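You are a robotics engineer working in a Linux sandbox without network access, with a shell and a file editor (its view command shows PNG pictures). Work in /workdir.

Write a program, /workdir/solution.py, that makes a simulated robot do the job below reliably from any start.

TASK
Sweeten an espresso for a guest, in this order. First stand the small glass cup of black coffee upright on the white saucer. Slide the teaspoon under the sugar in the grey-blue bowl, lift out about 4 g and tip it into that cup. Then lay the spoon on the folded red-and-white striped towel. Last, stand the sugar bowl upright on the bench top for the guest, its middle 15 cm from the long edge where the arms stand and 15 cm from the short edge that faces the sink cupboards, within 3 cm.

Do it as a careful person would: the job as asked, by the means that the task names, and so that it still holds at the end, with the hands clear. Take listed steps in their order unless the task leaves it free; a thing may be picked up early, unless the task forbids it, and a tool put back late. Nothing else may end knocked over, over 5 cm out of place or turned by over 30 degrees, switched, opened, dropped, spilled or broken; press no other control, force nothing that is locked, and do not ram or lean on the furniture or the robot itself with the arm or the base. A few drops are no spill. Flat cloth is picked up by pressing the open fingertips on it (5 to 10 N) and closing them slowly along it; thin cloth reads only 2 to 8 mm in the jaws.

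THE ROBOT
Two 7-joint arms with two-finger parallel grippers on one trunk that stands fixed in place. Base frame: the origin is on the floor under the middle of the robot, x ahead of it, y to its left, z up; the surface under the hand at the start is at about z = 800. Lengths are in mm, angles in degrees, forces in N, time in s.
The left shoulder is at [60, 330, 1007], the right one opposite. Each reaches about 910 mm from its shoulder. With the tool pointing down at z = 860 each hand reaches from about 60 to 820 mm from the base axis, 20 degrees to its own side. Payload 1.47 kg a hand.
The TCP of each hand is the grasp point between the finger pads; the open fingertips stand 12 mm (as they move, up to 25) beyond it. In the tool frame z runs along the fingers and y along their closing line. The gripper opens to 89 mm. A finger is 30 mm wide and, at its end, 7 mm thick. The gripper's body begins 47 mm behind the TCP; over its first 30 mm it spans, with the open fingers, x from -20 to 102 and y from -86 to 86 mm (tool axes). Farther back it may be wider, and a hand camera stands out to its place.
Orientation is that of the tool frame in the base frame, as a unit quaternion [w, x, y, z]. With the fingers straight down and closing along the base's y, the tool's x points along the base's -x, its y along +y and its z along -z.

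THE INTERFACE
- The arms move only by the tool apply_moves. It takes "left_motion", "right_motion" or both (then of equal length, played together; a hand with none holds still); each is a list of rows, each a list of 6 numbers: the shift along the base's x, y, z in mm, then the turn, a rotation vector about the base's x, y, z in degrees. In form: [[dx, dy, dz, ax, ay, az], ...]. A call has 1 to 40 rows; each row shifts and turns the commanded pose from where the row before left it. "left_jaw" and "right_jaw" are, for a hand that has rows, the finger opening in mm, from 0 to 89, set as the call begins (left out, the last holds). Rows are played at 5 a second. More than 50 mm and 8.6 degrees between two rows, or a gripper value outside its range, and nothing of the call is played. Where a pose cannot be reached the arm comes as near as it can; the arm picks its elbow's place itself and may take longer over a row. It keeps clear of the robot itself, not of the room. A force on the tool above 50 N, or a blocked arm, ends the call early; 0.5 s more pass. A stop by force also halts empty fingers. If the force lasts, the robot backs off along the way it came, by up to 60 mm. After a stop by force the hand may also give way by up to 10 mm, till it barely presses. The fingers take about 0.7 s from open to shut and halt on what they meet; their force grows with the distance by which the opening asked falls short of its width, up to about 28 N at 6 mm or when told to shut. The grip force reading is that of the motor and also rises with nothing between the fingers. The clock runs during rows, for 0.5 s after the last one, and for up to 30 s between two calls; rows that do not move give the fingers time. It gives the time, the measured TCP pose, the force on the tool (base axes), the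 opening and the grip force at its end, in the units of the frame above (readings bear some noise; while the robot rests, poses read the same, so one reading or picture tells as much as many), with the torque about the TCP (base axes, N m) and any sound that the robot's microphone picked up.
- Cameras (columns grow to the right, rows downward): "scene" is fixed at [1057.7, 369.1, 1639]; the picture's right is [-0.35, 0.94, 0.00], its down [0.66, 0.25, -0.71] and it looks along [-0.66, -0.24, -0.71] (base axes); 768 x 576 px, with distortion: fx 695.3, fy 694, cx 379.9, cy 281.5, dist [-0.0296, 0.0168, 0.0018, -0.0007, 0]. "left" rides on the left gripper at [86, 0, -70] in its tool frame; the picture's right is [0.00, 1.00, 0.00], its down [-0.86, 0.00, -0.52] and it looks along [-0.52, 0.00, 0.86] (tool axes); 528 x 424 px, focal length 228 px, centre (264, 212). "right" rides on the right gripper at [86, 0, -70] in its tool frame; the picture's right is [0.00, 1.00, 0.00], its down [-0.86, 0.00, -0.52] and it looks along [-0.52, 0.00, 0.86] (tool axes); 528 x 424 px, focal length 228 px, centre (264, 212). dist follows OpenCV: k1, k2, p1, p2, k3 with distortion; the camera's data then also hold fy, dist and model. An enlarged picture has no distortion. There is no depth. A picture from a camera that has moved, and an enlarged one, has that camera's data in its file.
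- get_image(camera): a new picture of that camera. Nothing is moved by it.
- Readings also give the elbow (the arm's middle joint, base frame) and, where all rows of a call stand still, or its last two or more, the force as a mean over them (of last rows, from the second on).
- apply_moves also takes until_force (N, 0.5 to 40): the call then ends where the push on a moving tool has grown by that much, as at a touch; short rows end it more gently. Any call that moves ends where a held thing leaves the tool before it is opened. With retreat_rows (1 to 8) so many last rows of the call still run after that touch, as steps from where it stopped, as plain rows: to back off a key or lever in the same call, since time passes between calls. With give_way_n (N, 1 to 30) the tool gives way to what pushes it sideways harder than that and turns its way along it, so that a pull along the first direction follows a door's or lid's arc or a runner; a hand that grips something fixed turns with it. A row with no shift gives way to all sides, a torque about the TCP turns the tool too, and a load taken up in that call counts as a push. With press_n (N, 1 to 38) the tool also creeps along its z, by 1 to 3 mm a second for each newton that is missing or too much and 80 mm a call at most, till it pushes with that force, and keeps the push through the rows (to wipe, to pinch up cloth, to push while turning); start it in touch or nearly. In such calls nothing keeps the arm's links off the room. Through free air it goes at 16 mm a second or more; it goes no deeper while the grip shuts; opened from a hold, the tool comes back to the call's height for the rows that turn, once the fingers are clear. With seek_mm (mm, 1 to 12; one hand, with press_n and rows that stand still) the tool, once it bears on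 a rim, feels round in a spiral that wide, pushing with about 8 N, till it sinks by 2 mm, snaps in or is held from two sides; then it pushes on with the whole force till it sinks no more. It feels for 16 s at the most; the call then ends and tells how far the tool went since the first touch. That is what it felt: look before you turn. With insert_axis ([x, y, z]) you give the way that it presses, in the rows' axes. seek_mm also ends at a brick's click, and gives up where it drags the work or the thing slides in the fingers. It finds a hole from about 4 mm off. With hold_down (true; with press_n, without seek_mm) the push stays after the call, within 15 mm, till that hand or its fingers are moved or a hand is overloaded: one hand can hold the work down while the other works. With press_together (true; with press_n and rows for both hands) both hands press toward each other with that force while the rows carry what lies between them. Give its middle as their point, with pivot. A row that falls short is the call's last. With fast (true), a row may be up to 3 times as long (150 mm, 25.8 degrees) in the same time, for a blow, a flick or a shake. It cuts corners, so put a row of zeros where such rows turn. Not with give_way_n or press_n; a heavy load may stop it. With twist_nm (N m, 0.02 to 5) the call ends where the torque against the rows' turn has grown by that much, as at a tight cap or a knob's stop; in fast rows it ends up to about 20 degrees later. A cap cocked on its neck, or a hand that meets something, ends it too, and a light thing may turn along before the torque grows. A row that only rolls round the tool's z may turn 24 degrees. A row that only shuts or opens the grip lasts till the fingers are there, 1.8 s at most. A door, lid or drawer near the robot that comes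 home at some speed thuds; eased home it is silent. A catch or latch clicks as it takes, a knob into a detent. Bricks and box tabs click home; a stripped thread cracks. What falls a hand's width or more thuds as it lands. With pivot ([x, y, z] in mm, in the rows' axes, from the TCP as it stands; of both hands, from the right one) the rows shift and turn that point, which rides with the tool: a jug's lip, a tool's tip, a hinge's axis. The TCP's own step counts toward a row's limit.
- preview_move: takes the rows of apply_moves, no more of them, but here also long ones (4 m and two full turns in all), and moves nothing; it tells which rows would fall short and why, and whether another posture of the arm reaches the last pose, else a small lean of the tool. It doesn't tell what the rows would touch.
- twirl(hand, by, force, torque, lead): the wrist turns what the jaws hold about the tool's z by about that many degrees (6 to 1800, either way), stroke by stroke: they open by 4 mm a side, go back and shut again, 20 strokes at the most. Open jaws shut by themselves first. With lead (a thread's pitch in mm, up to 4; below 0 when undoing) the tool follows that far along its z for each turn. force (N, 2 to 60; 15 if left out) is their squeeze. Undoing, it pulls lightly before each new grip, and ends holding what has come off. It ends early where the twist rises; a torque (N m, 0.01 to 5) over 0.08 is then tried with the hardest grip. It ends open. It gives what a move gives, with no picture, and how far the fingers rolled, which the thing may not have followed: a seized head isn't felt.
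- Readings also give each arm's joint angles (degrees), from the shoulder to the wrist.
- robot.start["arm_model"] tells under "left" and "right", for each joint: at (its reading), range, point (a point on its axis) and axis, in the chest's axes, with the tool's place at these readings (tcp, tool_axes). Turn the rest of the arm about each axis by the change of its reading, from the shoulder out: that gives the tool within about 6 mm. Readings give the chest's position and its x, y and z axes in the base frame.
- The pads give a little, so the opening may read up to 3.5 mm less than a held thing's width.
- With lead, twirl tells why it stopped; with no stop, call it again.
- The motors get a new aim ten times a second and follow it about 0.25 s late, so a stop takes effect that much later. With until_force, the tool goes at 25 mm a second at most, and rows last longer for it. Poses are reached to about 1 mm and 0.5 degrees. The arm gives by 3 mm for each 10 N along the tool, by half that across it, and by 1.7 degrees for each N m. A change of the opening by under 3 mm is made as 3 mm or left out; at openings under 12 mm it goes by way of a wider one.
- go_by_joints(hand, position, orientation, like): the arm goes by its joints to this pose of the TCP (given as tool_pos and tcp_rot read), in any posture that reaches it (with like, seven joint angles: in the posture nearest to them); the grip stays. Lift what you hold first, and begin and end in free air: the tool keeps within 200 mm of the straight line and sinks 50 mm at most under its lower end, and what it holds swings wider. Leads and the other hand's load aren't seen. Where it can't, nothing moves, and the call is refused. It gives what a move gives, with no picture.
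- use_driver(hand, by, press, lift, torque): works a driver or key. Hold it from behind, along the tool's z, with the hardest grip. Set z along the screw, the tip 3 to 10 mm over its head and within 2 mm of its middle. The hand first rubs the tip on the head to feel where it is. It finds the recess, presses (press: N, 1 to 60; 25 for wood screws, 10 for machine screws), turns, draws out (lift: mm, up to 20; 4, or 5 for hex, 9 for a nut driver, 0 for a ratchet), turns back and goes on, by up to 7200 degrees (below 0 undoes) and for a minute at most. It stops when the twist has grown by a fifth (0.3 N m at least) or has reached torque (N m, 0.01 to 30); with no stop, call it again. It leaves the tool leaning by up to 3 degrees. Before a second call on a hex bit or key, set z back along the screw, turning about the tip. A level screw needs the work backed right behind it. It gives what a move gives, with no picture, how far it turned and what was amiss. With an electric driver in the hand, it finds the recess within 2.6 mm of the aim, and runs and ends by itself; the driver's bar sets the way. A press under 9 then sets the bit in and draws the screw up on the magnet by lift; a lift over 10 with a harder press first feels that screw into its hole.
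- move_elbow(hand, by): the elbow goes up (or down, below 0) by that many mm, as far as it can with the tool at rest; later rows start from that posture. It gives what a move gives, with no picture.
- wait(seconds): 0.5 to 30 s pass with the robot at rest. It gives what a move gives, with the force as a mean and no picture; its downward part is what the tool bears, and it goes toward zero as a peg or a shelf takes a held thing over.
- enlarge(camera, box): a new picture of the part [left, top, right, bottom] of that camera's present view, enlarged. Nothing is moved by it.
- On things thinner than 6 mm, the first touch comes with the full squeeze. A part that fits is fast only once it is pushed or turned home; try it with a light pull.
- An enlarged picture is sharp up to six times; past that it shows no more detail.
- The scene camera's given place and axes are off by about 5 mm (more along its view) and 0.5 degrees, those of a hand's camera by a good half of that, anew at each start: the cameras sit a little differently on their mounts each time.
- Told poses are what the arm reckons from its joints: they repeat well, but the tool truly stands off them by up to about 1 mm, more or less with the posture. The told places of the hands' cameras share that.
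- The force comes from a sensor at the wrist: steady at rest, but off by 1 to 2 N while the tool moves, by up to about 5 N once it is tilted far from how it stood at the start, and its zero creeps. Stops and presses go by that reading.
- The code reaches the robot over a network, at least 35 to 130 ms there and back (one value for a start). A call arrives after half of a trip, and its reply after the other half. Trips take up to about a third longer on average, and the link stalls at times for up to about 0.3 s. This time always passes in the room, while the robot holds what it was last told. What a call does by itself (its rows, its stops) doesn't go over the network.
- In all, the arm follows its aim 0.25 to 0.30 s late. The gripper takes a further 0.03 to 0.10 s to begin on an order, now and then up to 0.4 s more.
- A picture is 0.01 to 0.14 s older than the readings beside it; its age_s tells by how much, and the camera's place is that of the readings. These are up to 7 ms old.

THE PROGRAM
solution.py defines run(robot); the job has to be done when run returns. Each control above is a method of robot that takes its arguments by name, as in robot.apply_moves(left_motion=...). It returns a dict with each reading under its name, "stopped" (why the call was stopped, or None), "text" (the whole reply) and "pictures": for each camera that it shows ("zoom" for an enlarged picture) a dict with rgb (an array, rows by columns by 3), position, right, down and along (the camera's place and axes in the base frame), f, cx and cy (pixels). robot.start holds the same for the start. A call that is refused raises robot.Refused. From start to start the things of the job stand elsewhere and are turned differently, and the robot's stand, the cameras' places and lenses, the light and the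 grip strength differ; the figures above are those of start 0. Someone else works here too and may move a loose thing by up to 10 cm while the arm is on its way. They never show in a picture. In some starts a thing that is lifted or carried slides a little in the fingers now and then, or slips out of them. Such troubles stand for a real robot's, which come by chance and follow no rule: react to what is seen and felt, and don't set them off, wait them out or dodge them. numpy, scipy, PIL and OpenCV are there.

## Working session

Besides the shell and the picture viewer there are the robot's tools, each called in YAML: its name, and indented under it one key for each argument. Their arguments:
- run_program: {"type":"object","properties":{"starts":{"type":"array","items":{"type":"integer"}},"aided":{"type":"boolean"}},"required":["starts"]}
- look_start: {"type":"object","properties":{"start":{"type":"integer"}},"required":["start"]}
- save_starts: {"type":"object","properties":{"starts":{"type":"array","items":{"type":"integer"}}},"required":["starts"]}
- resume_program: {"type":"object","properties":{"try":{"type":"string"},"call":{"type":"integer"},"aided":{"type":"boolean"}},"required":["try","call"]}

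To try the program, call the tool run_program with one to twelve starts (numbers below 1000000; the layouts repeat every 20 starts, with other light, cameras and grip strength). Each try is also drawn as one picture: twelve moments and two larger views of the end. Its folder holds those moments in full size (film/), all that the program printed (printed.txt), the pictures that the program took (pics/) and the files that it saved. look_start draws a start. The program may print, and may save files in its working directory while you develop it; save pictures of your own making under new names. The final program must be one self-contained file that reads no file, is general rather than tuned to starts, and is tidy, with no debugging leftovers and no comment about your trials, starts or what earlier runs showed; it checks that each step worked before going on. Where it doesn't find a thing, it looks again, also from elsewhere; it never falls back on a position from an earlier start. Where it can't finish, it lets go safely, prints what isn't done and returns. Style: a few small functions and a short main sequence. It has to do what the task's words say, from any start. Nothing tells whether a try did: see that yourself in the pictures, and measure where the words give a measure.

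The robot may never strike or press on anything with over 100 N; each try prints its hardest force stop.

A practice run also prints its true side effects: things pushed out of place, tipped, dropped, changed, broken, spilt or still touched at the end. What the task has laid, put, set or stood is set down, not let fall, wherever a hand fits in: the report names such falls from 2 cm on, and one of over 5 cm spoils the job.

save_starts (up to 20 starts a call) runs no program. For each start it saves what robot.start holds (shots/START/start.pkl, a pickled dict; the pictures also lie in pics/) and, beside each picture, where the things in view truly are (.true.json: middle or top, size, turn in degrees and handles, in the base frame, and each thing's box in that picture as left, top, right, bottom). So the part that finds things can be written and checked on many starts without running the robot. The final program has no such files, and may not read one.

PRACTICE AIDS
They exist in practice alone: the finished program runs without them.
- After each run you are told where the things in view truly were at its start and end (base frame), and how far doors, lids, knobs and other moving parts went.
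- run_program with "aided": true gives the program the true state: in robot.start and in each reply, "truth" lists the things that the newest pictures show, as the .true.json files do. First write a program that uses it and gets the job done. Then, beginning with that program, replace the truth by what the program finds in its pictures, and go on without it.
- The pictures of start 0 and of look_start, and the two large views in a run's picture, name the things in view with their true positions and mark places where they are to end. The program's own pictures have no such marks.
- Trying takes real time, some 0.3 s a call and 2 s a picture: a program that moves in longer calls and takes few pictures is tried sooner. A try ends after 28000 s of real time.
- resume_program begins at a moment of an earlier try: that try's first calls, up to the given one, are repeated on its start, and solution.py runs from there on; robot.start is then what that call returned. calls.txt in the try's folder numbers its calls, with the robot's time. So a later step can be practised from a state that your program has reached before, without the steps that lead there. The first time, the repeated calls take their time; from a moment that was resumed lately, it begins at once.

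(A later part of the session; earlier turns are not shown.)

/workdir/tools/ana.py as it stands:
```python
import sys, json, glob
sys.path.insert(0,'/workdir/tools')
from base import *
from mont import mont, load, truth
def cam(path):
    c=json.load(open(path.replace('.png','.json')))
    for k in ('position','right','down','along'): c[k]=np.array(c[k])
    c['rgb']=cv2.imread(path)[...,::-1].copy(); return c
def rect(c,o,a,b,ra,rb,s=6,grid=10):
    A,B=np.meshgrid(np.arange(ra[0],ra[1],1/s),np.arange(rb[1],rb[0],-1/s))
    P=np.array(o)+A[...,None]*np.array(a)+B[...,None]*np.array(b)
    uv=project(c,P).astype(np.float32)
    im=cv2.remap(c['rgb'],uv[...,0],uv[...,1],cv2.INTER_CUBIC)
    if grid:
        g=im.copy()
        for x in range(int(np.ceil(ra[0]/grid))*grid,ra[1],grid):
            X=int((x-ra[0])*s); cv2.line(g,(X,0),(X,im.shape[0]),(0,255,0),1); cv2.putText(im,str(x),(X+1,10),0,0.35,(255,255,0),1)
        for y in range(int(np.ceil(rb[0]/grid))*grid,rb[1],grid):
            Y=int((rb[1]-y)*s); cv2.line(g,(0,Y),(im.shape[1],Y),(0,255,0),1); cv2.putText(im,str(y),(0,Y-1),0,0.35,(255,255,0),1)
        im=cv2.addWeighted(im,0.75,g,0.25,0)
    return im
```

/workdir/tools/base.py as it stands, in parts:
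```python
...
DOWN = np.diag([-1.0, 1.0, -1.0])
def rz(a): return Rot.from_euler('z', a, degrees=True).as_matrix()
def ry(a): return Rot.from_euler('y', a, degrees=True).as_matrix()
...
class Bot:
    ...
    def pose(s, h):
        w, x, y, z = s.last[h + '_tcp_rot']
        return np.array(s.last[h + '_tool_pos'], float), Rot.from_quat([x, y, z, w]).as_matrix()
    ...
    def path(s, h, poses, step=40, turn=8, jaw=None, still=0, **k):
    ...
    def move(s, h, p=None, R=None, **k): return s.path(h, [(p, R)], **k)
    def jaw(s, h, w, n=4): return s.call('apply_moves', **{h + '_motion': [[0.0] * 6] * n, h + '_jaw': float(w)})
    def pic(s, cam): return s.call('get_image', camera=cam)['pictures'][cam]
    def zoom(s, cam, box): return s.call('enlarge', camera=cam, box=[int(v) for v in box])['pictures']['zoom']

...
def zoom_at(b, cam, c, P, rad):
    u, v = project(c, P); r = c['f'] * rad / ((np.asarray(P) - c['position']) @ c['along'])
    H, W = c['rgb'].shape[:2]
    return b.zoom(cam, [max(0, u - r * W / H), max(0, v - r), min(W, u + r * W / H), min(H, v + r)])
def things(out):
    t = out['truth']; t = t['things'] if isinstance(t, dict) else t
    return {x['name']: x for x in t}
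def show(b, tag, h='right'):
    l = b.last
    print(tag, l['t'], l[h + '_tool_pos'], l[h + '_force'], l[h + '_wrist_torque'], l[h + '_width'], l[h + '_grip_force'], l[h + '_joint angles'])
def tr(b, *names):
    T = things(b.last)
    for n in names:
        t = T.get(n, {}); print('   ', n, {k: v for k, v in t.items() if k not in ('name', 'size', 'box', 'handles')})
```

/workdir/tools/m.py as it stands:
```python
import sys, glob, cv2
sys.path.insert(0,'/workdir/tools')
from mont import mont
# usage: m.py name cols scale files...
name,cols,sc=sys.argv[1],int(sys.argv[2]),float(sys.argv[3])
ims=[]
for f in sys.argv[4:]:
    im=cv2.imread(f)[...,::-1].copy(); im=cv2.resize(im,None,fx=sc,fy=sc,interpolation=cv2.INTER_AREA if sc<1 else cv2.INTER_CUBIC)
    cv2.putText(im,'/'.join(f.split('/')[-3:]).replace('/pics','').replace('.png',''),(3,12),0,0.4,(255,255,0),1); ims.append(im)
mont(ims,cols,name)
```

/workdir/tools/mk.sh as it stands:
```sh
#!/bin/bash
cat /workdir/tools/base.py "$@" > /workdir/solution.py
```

View /workdir/view/a.png

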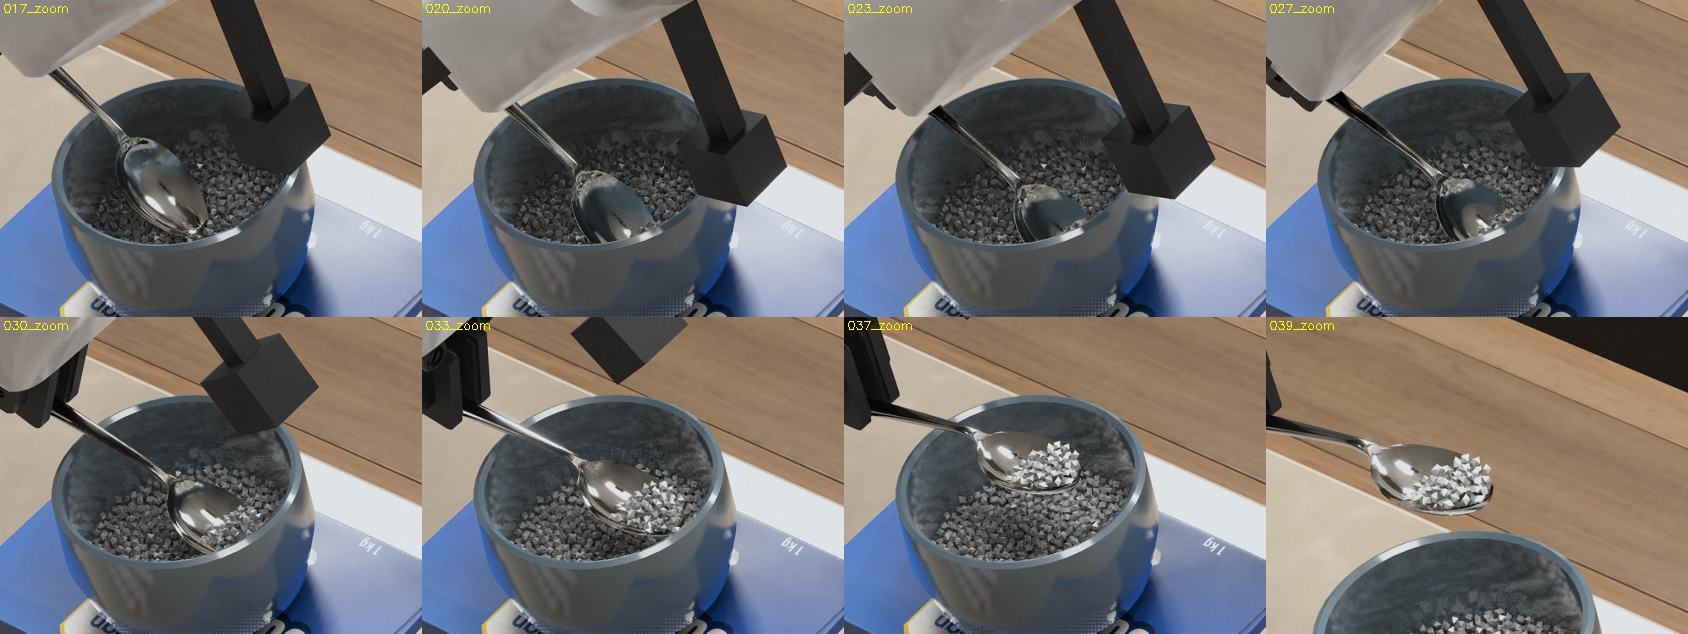

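View /workdir/view/b.png

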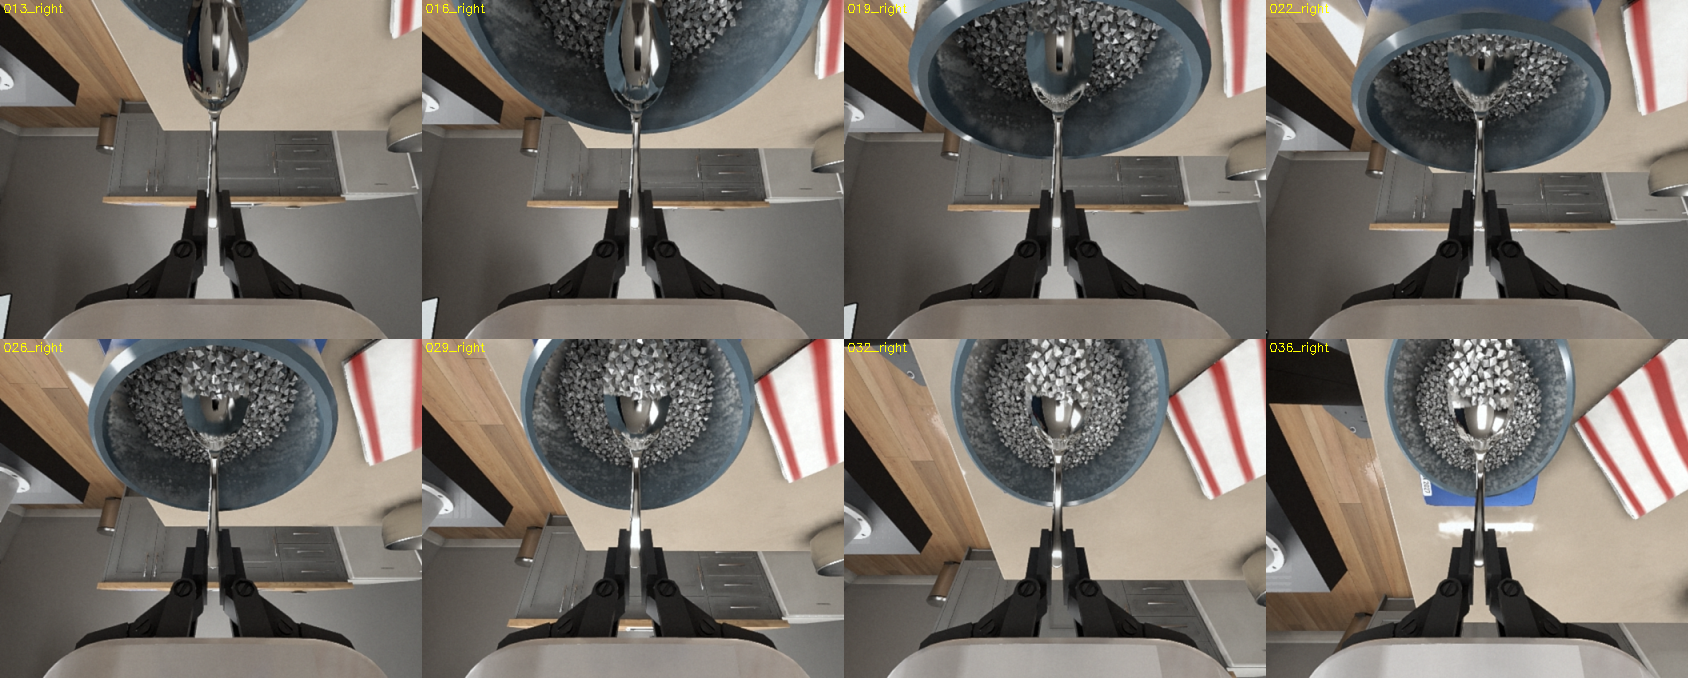

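```bash
cd /workdir; ls runs/004_start16/film; python3 tools/m.py a 1 1 runs/004_start16/pics/039_zoom.png
```

```text
00_0s.png
01_5s.png
02_5s.png
03_12s.png
04_18s.png
05_18s.png
06_23s.png
07_23s.png
08_29s.png
09_35s.png
10_35s.png
11_37s.png
```

View /workdir/runs/004_start16/film.png

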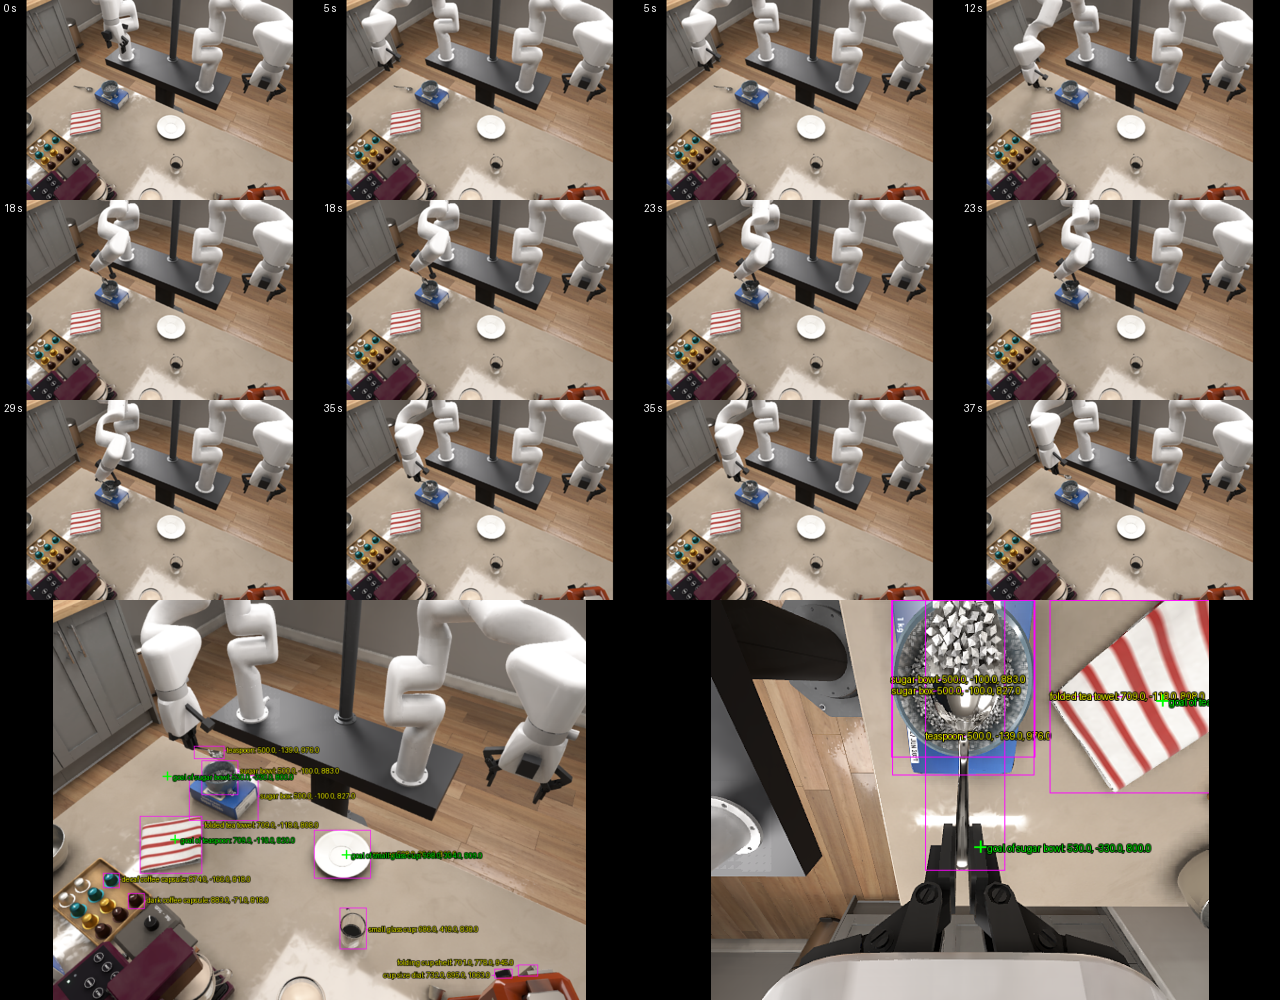

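View /workdir/view/a.png

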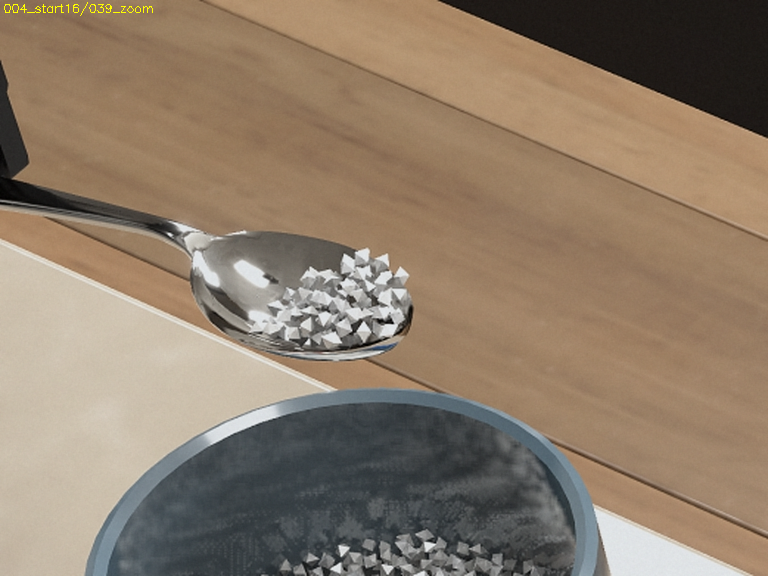

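```bash
cd /workdir && cat > exp/e4.py <<'E'
def run(robot):
    b = Bot(robot)
    TIP = np.array([115, 0, 16.2])
    def at(P, p, az=90):
        R = rz(az) @ ry(p) @ rz(180) @ DOWN
        return np.array(P) - R @ TIP, R
    b.path('right', [at([500, -70, 982], -12)], step=5, turn=2); c = b.pic('right'); b.zoom('right', [164, 0, 364, 160])
    b.path('right', [at([500, -70, 982], -25)], step=5, turn=2); c = b.pic('right'); b.zoom('right', [164, 0, 364, 160])
    b.path('right', [at([500, -70, 982], -5)], step=5, turn=2); c = b.pic('right'); b.zoom('right', [164, 0, 364, 160])
    b.path('right', [at([600, 140, 960], -5), at([600, 140, 830], 0), at([600, 140, 812], 15)], step=10, turn=3)
    for p in (30, 40, 50, 58):
        b.path('right', [at([600, 140 - p/2, 812], p)], step=1, turn=1); c = b.pic('right')
    b.path('right', [at([600, 130, 900], 0)], step=10, turn=5); c = b.pic('right')
    b.move('right', [640, 130, 870], DOWN); c = b.pic('right'); zoom_at(b, 'right', c, [600, 125, 800], 40)
E
tools/mk.sh exp/e4.py; tail -2 runs/004_start16/calls.txt
```

```text
32 36.9 s apply_moves
33 37.0 s enlarge
```

resume_program:
  try: "004_start16"
  call: 33

```text
start 16: the program ran to its end; ended at 76 s after 26 calls; force stops 0; side effects: spilled 4 ml or g; teaspoon is still touched; something was spilt; picture: runs/005_start16/film.png
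truly, at the start (base frame, mm): small glass cup middle [686.0, 419.0, 838.0], turned -139.0 degrees; saucer middle [508.0, 304.0, 810.0], turned -21.0 degrees; teaspoon middle [525.0, -318.0, 807.0], turned 104.0 degrees; sugar bowl middle [500.0, -100.0, 883.0], turned -90.0 degrees; folded tea towel middle [709.0, -118.0, 808.0], turned -137.0 degrees; coffee bench front top [520.0, 470.0, 800.0], turned -90.0 degrees; sugar box middle [500.0, -100.0, 827.0], turned -90.0 degrees; cup size dial middle [732.0, 695.0, 1063.0], turned to -50.0 degrees (shut -50.0, open 50.0); folding cup shelf middle [701.0, 778.0, 945.0], turned to 92.0 degrees (shut 0.0, open 92.0)
truly, at the end (base frame, mm): small glass cup middle [686.0, 419.0, 838.0], turned -139.0 degrees; saucer middle [508.0, 304.0, 810.0], turned -21.0 degrees; teaspoon middle [588.0, 118.0, 862.0], turned 158.0 degrees; sugar bowl middle [500.0, -100.0, 883.0], turned -90.0 degrees; folded tea towel middle [709.0, -118.0, 808.0], turned -137.0 degrees; coffee bench front top [520.0, 470.0, 800.0], turned -90.0 degrees; sugar box middle [500.0, -100.0, 827.0], turned -90.0 degrees; dark coffee capsule middle [883.0, -71.0, 818.0], turned -38.0 degrees; clear milk container middle [952.0, 129.0, 924.0], turned -98.0 degrees; milk container lid middle [951.0, 129.0, 951.0], turned -98.0 degrees; froth dial middle [942.0, 136.0, 1029.0], turned to 60.0 degrees (shut -60.0, open 60.0); dark coffee capsule middle [928.0, -75.0, 818.0], turned 62.0 degrees; double-wall glass mug middle [955.0, 223.0, 877.0], turned 136.0 degrees; black drip tray middle [966.0, 211.0, 815.0], turned -98.0 degrees; decaf coffee capsule middle [874.0, -166.0, 818.0], turned 55.0 degrees; mild coffee capsule middle [927.0, -119.0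, 818.0], turned 104.0 degrees
truly, parts that move: cup size dial turns from -50 (shut) to 50 (open) degrees: -50 at the start, -50 to -50 on the way, -50 at the end; folding cup shelf turns from 0 (shut) to 92 (open) degrees: 92 at the start, 92 to 92 on the way, 92 at the end; froth dial turns from -60 (shut) to 60 (open) degrees: 60 at the start, 60 to 60 on the way, 60 at the end
```

```bash
cd /workdir; cd runs/005_start16/pics; python3 /workdir/tools/m.py a 4 0.8 $(ls *zoom.png) $(ls *right.png | tail -6 | head -4); python3 /workdir/tools/m.py b 1 2 $(ls *zoom.png | tail -1)
```

```text
(no output)
```

View /workdir/view/a.png

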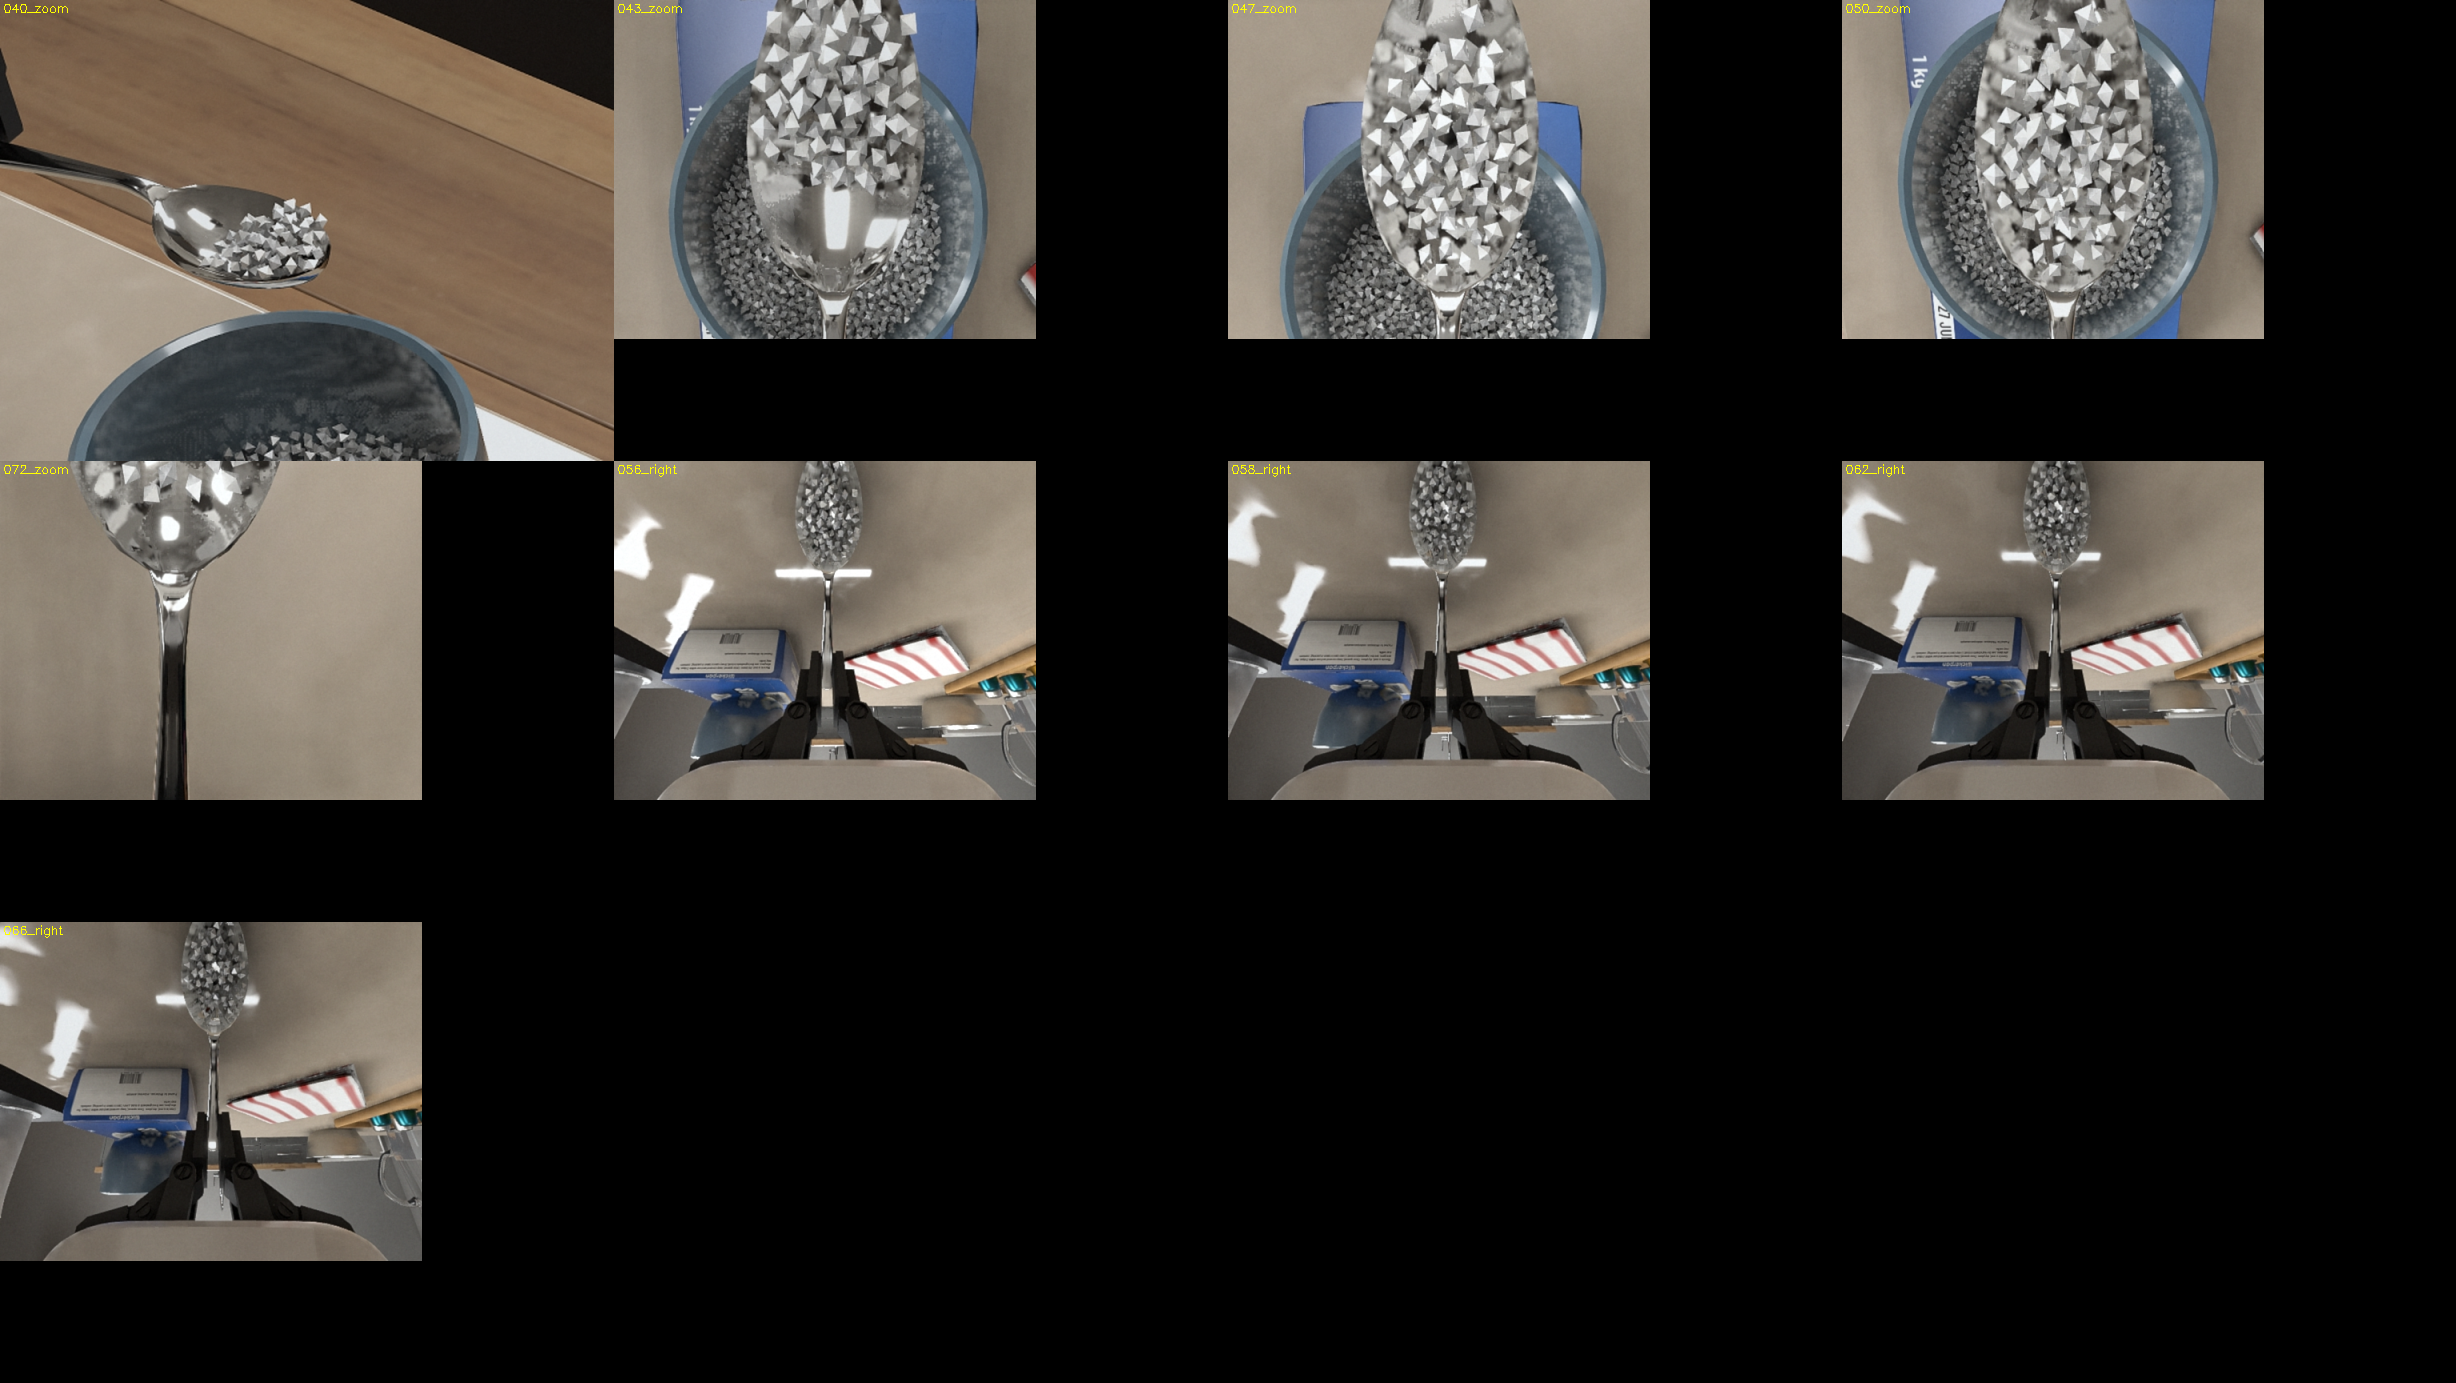

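```bash
cd /workdir; cat runs/005_start16/printed.txt | cut -c1-300; tail -27 runs/005_start16/calls.txt | tr '\n' ';'; python3 -c "
import sys; sys.path.insert(0,'tools')
from ana import *
for f in sorted(glob.glob('runs/005_start16/pics/*right.png'))[-10:]:
    c=cam(f); print(f[-13:],c['position'],c['along'],round(np.degrees(np.arccos(-c['along'][2]))-31,1))
"; ls runs/005_start16/film; cd runs/005_start16/pics;  python3 /workdir/tools/m.py a 3 1 $(ls *right.png | tail -3) 
```

```text
33 37.0 s enlarge;34 38.6 s apply_moves;35 38.7 s get_image;36 38.8 s enlarge;37 40.8 s apply_moves;38 40.9 s get_image;39 41.0 s enlarge;40 43.6 s apply_moves;41 43.7 s get_image;42 43.7 s enlarge;43 52.5 s apply_moves;44 53.3 s apply_moves;45 59.1 s apply_moves;46 59.2 s get_image;47 62.4 s apply_moves;48 62.5 s get_image;49 63.9 s apply_moves;50 65.1 s apply_moves;51 65.2 s get_image;52 67.2 s apply_moves;53 70.8 s apply_moves;54 70.9 s get_image;55 73.1 s apply_moves;56 73.2 s get_image;57 75.8 s apply_moves;58 75.9 s get_image;59 76.0 s enlarge;042_right.png [ 499.4 -117.3 1061.1] [ 0.0064 -0.3277 -0.9448] -11.9
046_right.png [ 500.5 -132.5 1047.5] [-0.002  -0.1111 -0.9939] -24.7
049_right.png [ 499.3 -107.6 1065.6] [ 0.0028 -0.4358 -0.9001] -5.2
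056_right.png [593.8 137.1 900.3] [ 0.0105 -0.8486 -0.5289] 27.1
058_right.png [586.4 134.8 898. ] [ 0.016  -0.8755 -0.483 ] 30.1
062_right.png [583.2 134.1 896.4] [ 0.0176 -0.8888 -0.4581] 31.7
066_right.png [571.4 131.6 889.9] [ 0.0286 -0.9224 -0.3852] 36.3
068_right.png [599.5 100.4 986.2] [ 0.0032 -0.5232 -0.8522] 0.5
070_right.png [549.1 131.8 950.5] [ 0.4845 -0.1886 -0.8543] 0.3
00_0s.png
01_5s.png
02_12s.png
03_23s.png
04_29s.png
05_35s.png
06_41s.png
07_53s.png
08_59s.png
09_71s.png
10_76s.png
11_76s.png
```

View /workdir/view/a.png

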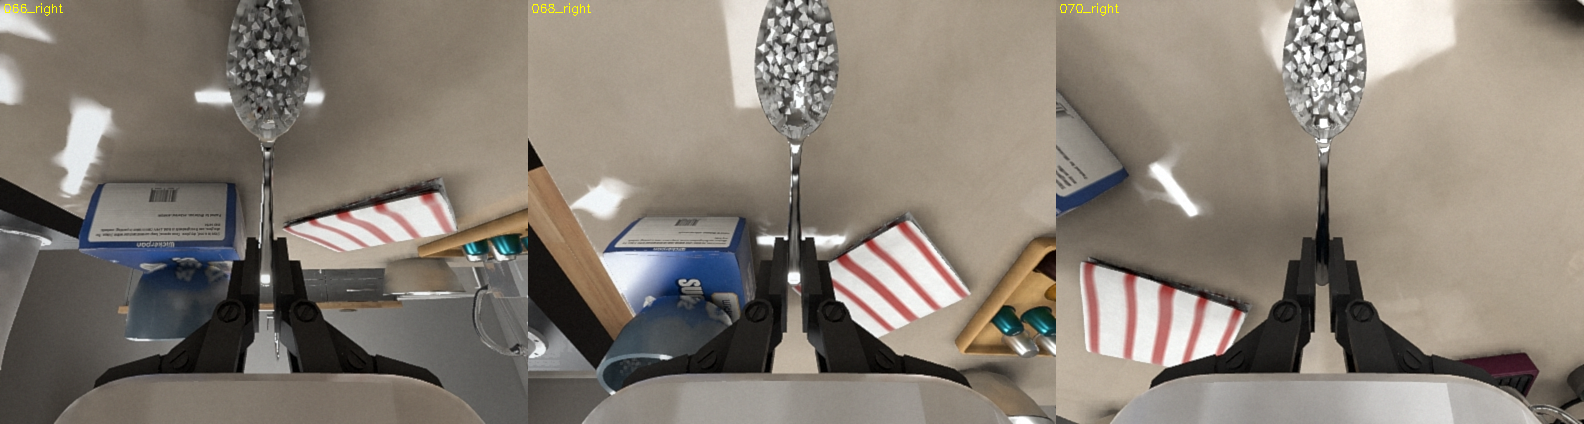

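```bash
cd /workdir && cat > exp/e5.py <<'E'
SH = {'left': np.array([60, 330.0]), 'right': np.array([60, -330.0])}
def wrap(a): return (a + 180) % 360 - 180
def head(R): return np.degrees(np.arctan2(R[1, 0], R[0, 0]))
def azim(h, p): return np.degrees(np.arctan2(p[1] - SH[h][1], p[0] - SH[h][0]))
def down(psi): return rz(psi + 180) @ DOWN
def go(b, h, q, psi, **k):
    p, R = b.pose(h); j7 = b.last[h + '_joint angles'][6] * (1 if h == 'left' else -1)
    now = j7 + wrap(head(R) - azim(h, p) - j7); new = wrap(psi - azim(h, q))
    turn = new - now + azim(h, q) - azim(h, p)
    return b.path(h, [(p + (np.array(q) - p) * f, down(head(R) + turn * f)) for f in (.25, .5, .75, 1)], **k)
ALL = {}
def T(b):
    ALL.update(things(b.last)); return ALL
def rel(b, h, name, tag):
    t = T(b)[name]; p, R = b.pose(h)
    print(' ', tag, b.last['t'], np.round(R.T @ (t['centre'] - p)), 'yaw', round(wrap(t['yaw'] - head(R))), 'tilt', t['tilt'], 'w', b.last[h + '_width'], b.last[h + '_force'], b.last[h + '_wrist_torque'], b.last['stopped'] or '')
def wander(b, h, name, z):
    p, R = b.pose(h); rel(b, h, name, 'shut')
    b.move(h, p + [0, 0, 20], R, step=5); rel(b, h, name, 'l20')
    b.move(h, p + [0, 0, z], R, step=15); rel(b, h, name, 'up')
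    for d in ([-40, 0, z], [-40, 40, z], [0, 40, z], [0, 0, z]):
        b.move(h, p + d, R, step=4); rel(b, h, name, 'carry')
def run(robot):
    b = Bot(robot); t0 = dict(T(b))
    def body(t): return np.array(t['centre']) - 13 * rz(t['yaw'])[:, 0]
    def moved(name):
        d = np.array(T(b)[name]['centre']) - t0[name]['centre']
        if np.linalg.norm(d) > 3: print('MOVED', name, d, b.last['t'])
    print('cup')
    for z in (1000, 930):
        t = T(b)['small glass cup']; c = body(t)
        psi = min((t['yaw'], t['yaw'] + 180), key=lambda a: abs(wrap(a - 180)))
        go(b, 'left', [c[0], c[1], z], psi, jaw=85); moved('small glass cup')
    b.pic('left'); t = T(b)['small glass cup']; c = body(t)
    b.move('left', [c[0], c[1], 930]); b.move('left', [c[0], c[1], 858], step=15); moved('small glass cup'); b.jaw('left', 0, 5)
    wander(b, 'left', 'small glass cup', 50)
    s = T(b)['saucer']['centre']; moved('saucer')
    b.move('left', [s[0], s[1], 900], step=15); rel(b, 'left', 'small glass cup', 'over'); moved('saucer')
    s = T(b)['saucer']['centre']; b.move('left', [s[0], s[1], 880], step=10)
    b.move('left', [s[0], s[1], 850], step=2, until_force=3); rel(b, 'left', 'small glass cup', 'down'); show(b, 'down', 'left')
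    b.jaw('left', 85); b.move('left', [s[0], s[1], 1050]); tr(b, 'small glass cup')
    b.move('left', [400, 520, 1100])
    print('spoon')
    for z in (1000, 930):
        t = T(b)['teaspoon']; g = np.array(t['centre']) - 40 * rz(t['yaw'])[:, 0]
        go(b, 'right', [g[0], g[1], z], t['yaw'], jaw=22); moved('teaspoon')
    show(b, 'over'); b.pic('right')
    b.move('right', [g[0], g[1], 832], down(t['yaw']), step=20); b.move('right', [g[0], g[1], 820], down(t['yaw']), step=2, until_force=3); moved('teaspoon')
    b.move('right', b.pose('right')[0] + [0, 0, 1.0], still=1); b.jaw('right', 0, 5)
    wander(b, 'right', 'teaspoon', 150)
    w = T(b)['folded tea towel']['centre']; moved('folded tea towel')
    psi = azim('right', w); g = np.array(w) - 40 * rz(psi)[:, 0]
    go(b, 'right', [g[0], g[1], 980], psi, step=25); rel(b, 'right', 'teaspoon', 'over'); moved('folded tea towel')
    b.move('right', [g[0], g[1], 855], step=20); b.move('right', [g[0], g[1], 835], step=2, until_force=2); rel(b, 'right', 'teaspoon', 'down'); show(b, 'down')
    b.jaw('right', 24); b.move('right', [g[0], g[1], 1000]); tr(b, 'teaspoon')
    print('bowl')
    for z in (1020, 980):
        c = np.array(T(b)['sugar bowl']['centre']); g = c + [0, -44, 0]
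        go(b, 'right', [g[0], g[1], z], 0, jaw=30); moved('sugar bowl')
    b.pic('right')
    b.move('right', [g[0], g[1], 908], step=10); moved('sugar bowl'); b.jaw('right', 0, 5)
    wander(b, 'right', 'sugar bowl', 25)
    g = np.array(t0['sugar bowl']['centre']) + [30, -230 - 44, 0]
    b.move('right', [g[0], g[1], 933], step=15); rel(b, 'right', 'sugar bowl', 'over')
    b.move('right', [g[0], g[1], 875], step=10); b.move('right', [g[0], g[1], 845], step=2, until_force=5); rel(b, 'right', 'sugar bowl', 'down'); show(b, 'down')
    b.jaw('right', 30); b.move('right', [g[0], g[1], 1000]); tr(b, 'sugar bowl')
E
tools/mk.sh exp/e5.py
```

```text
(no output)
```

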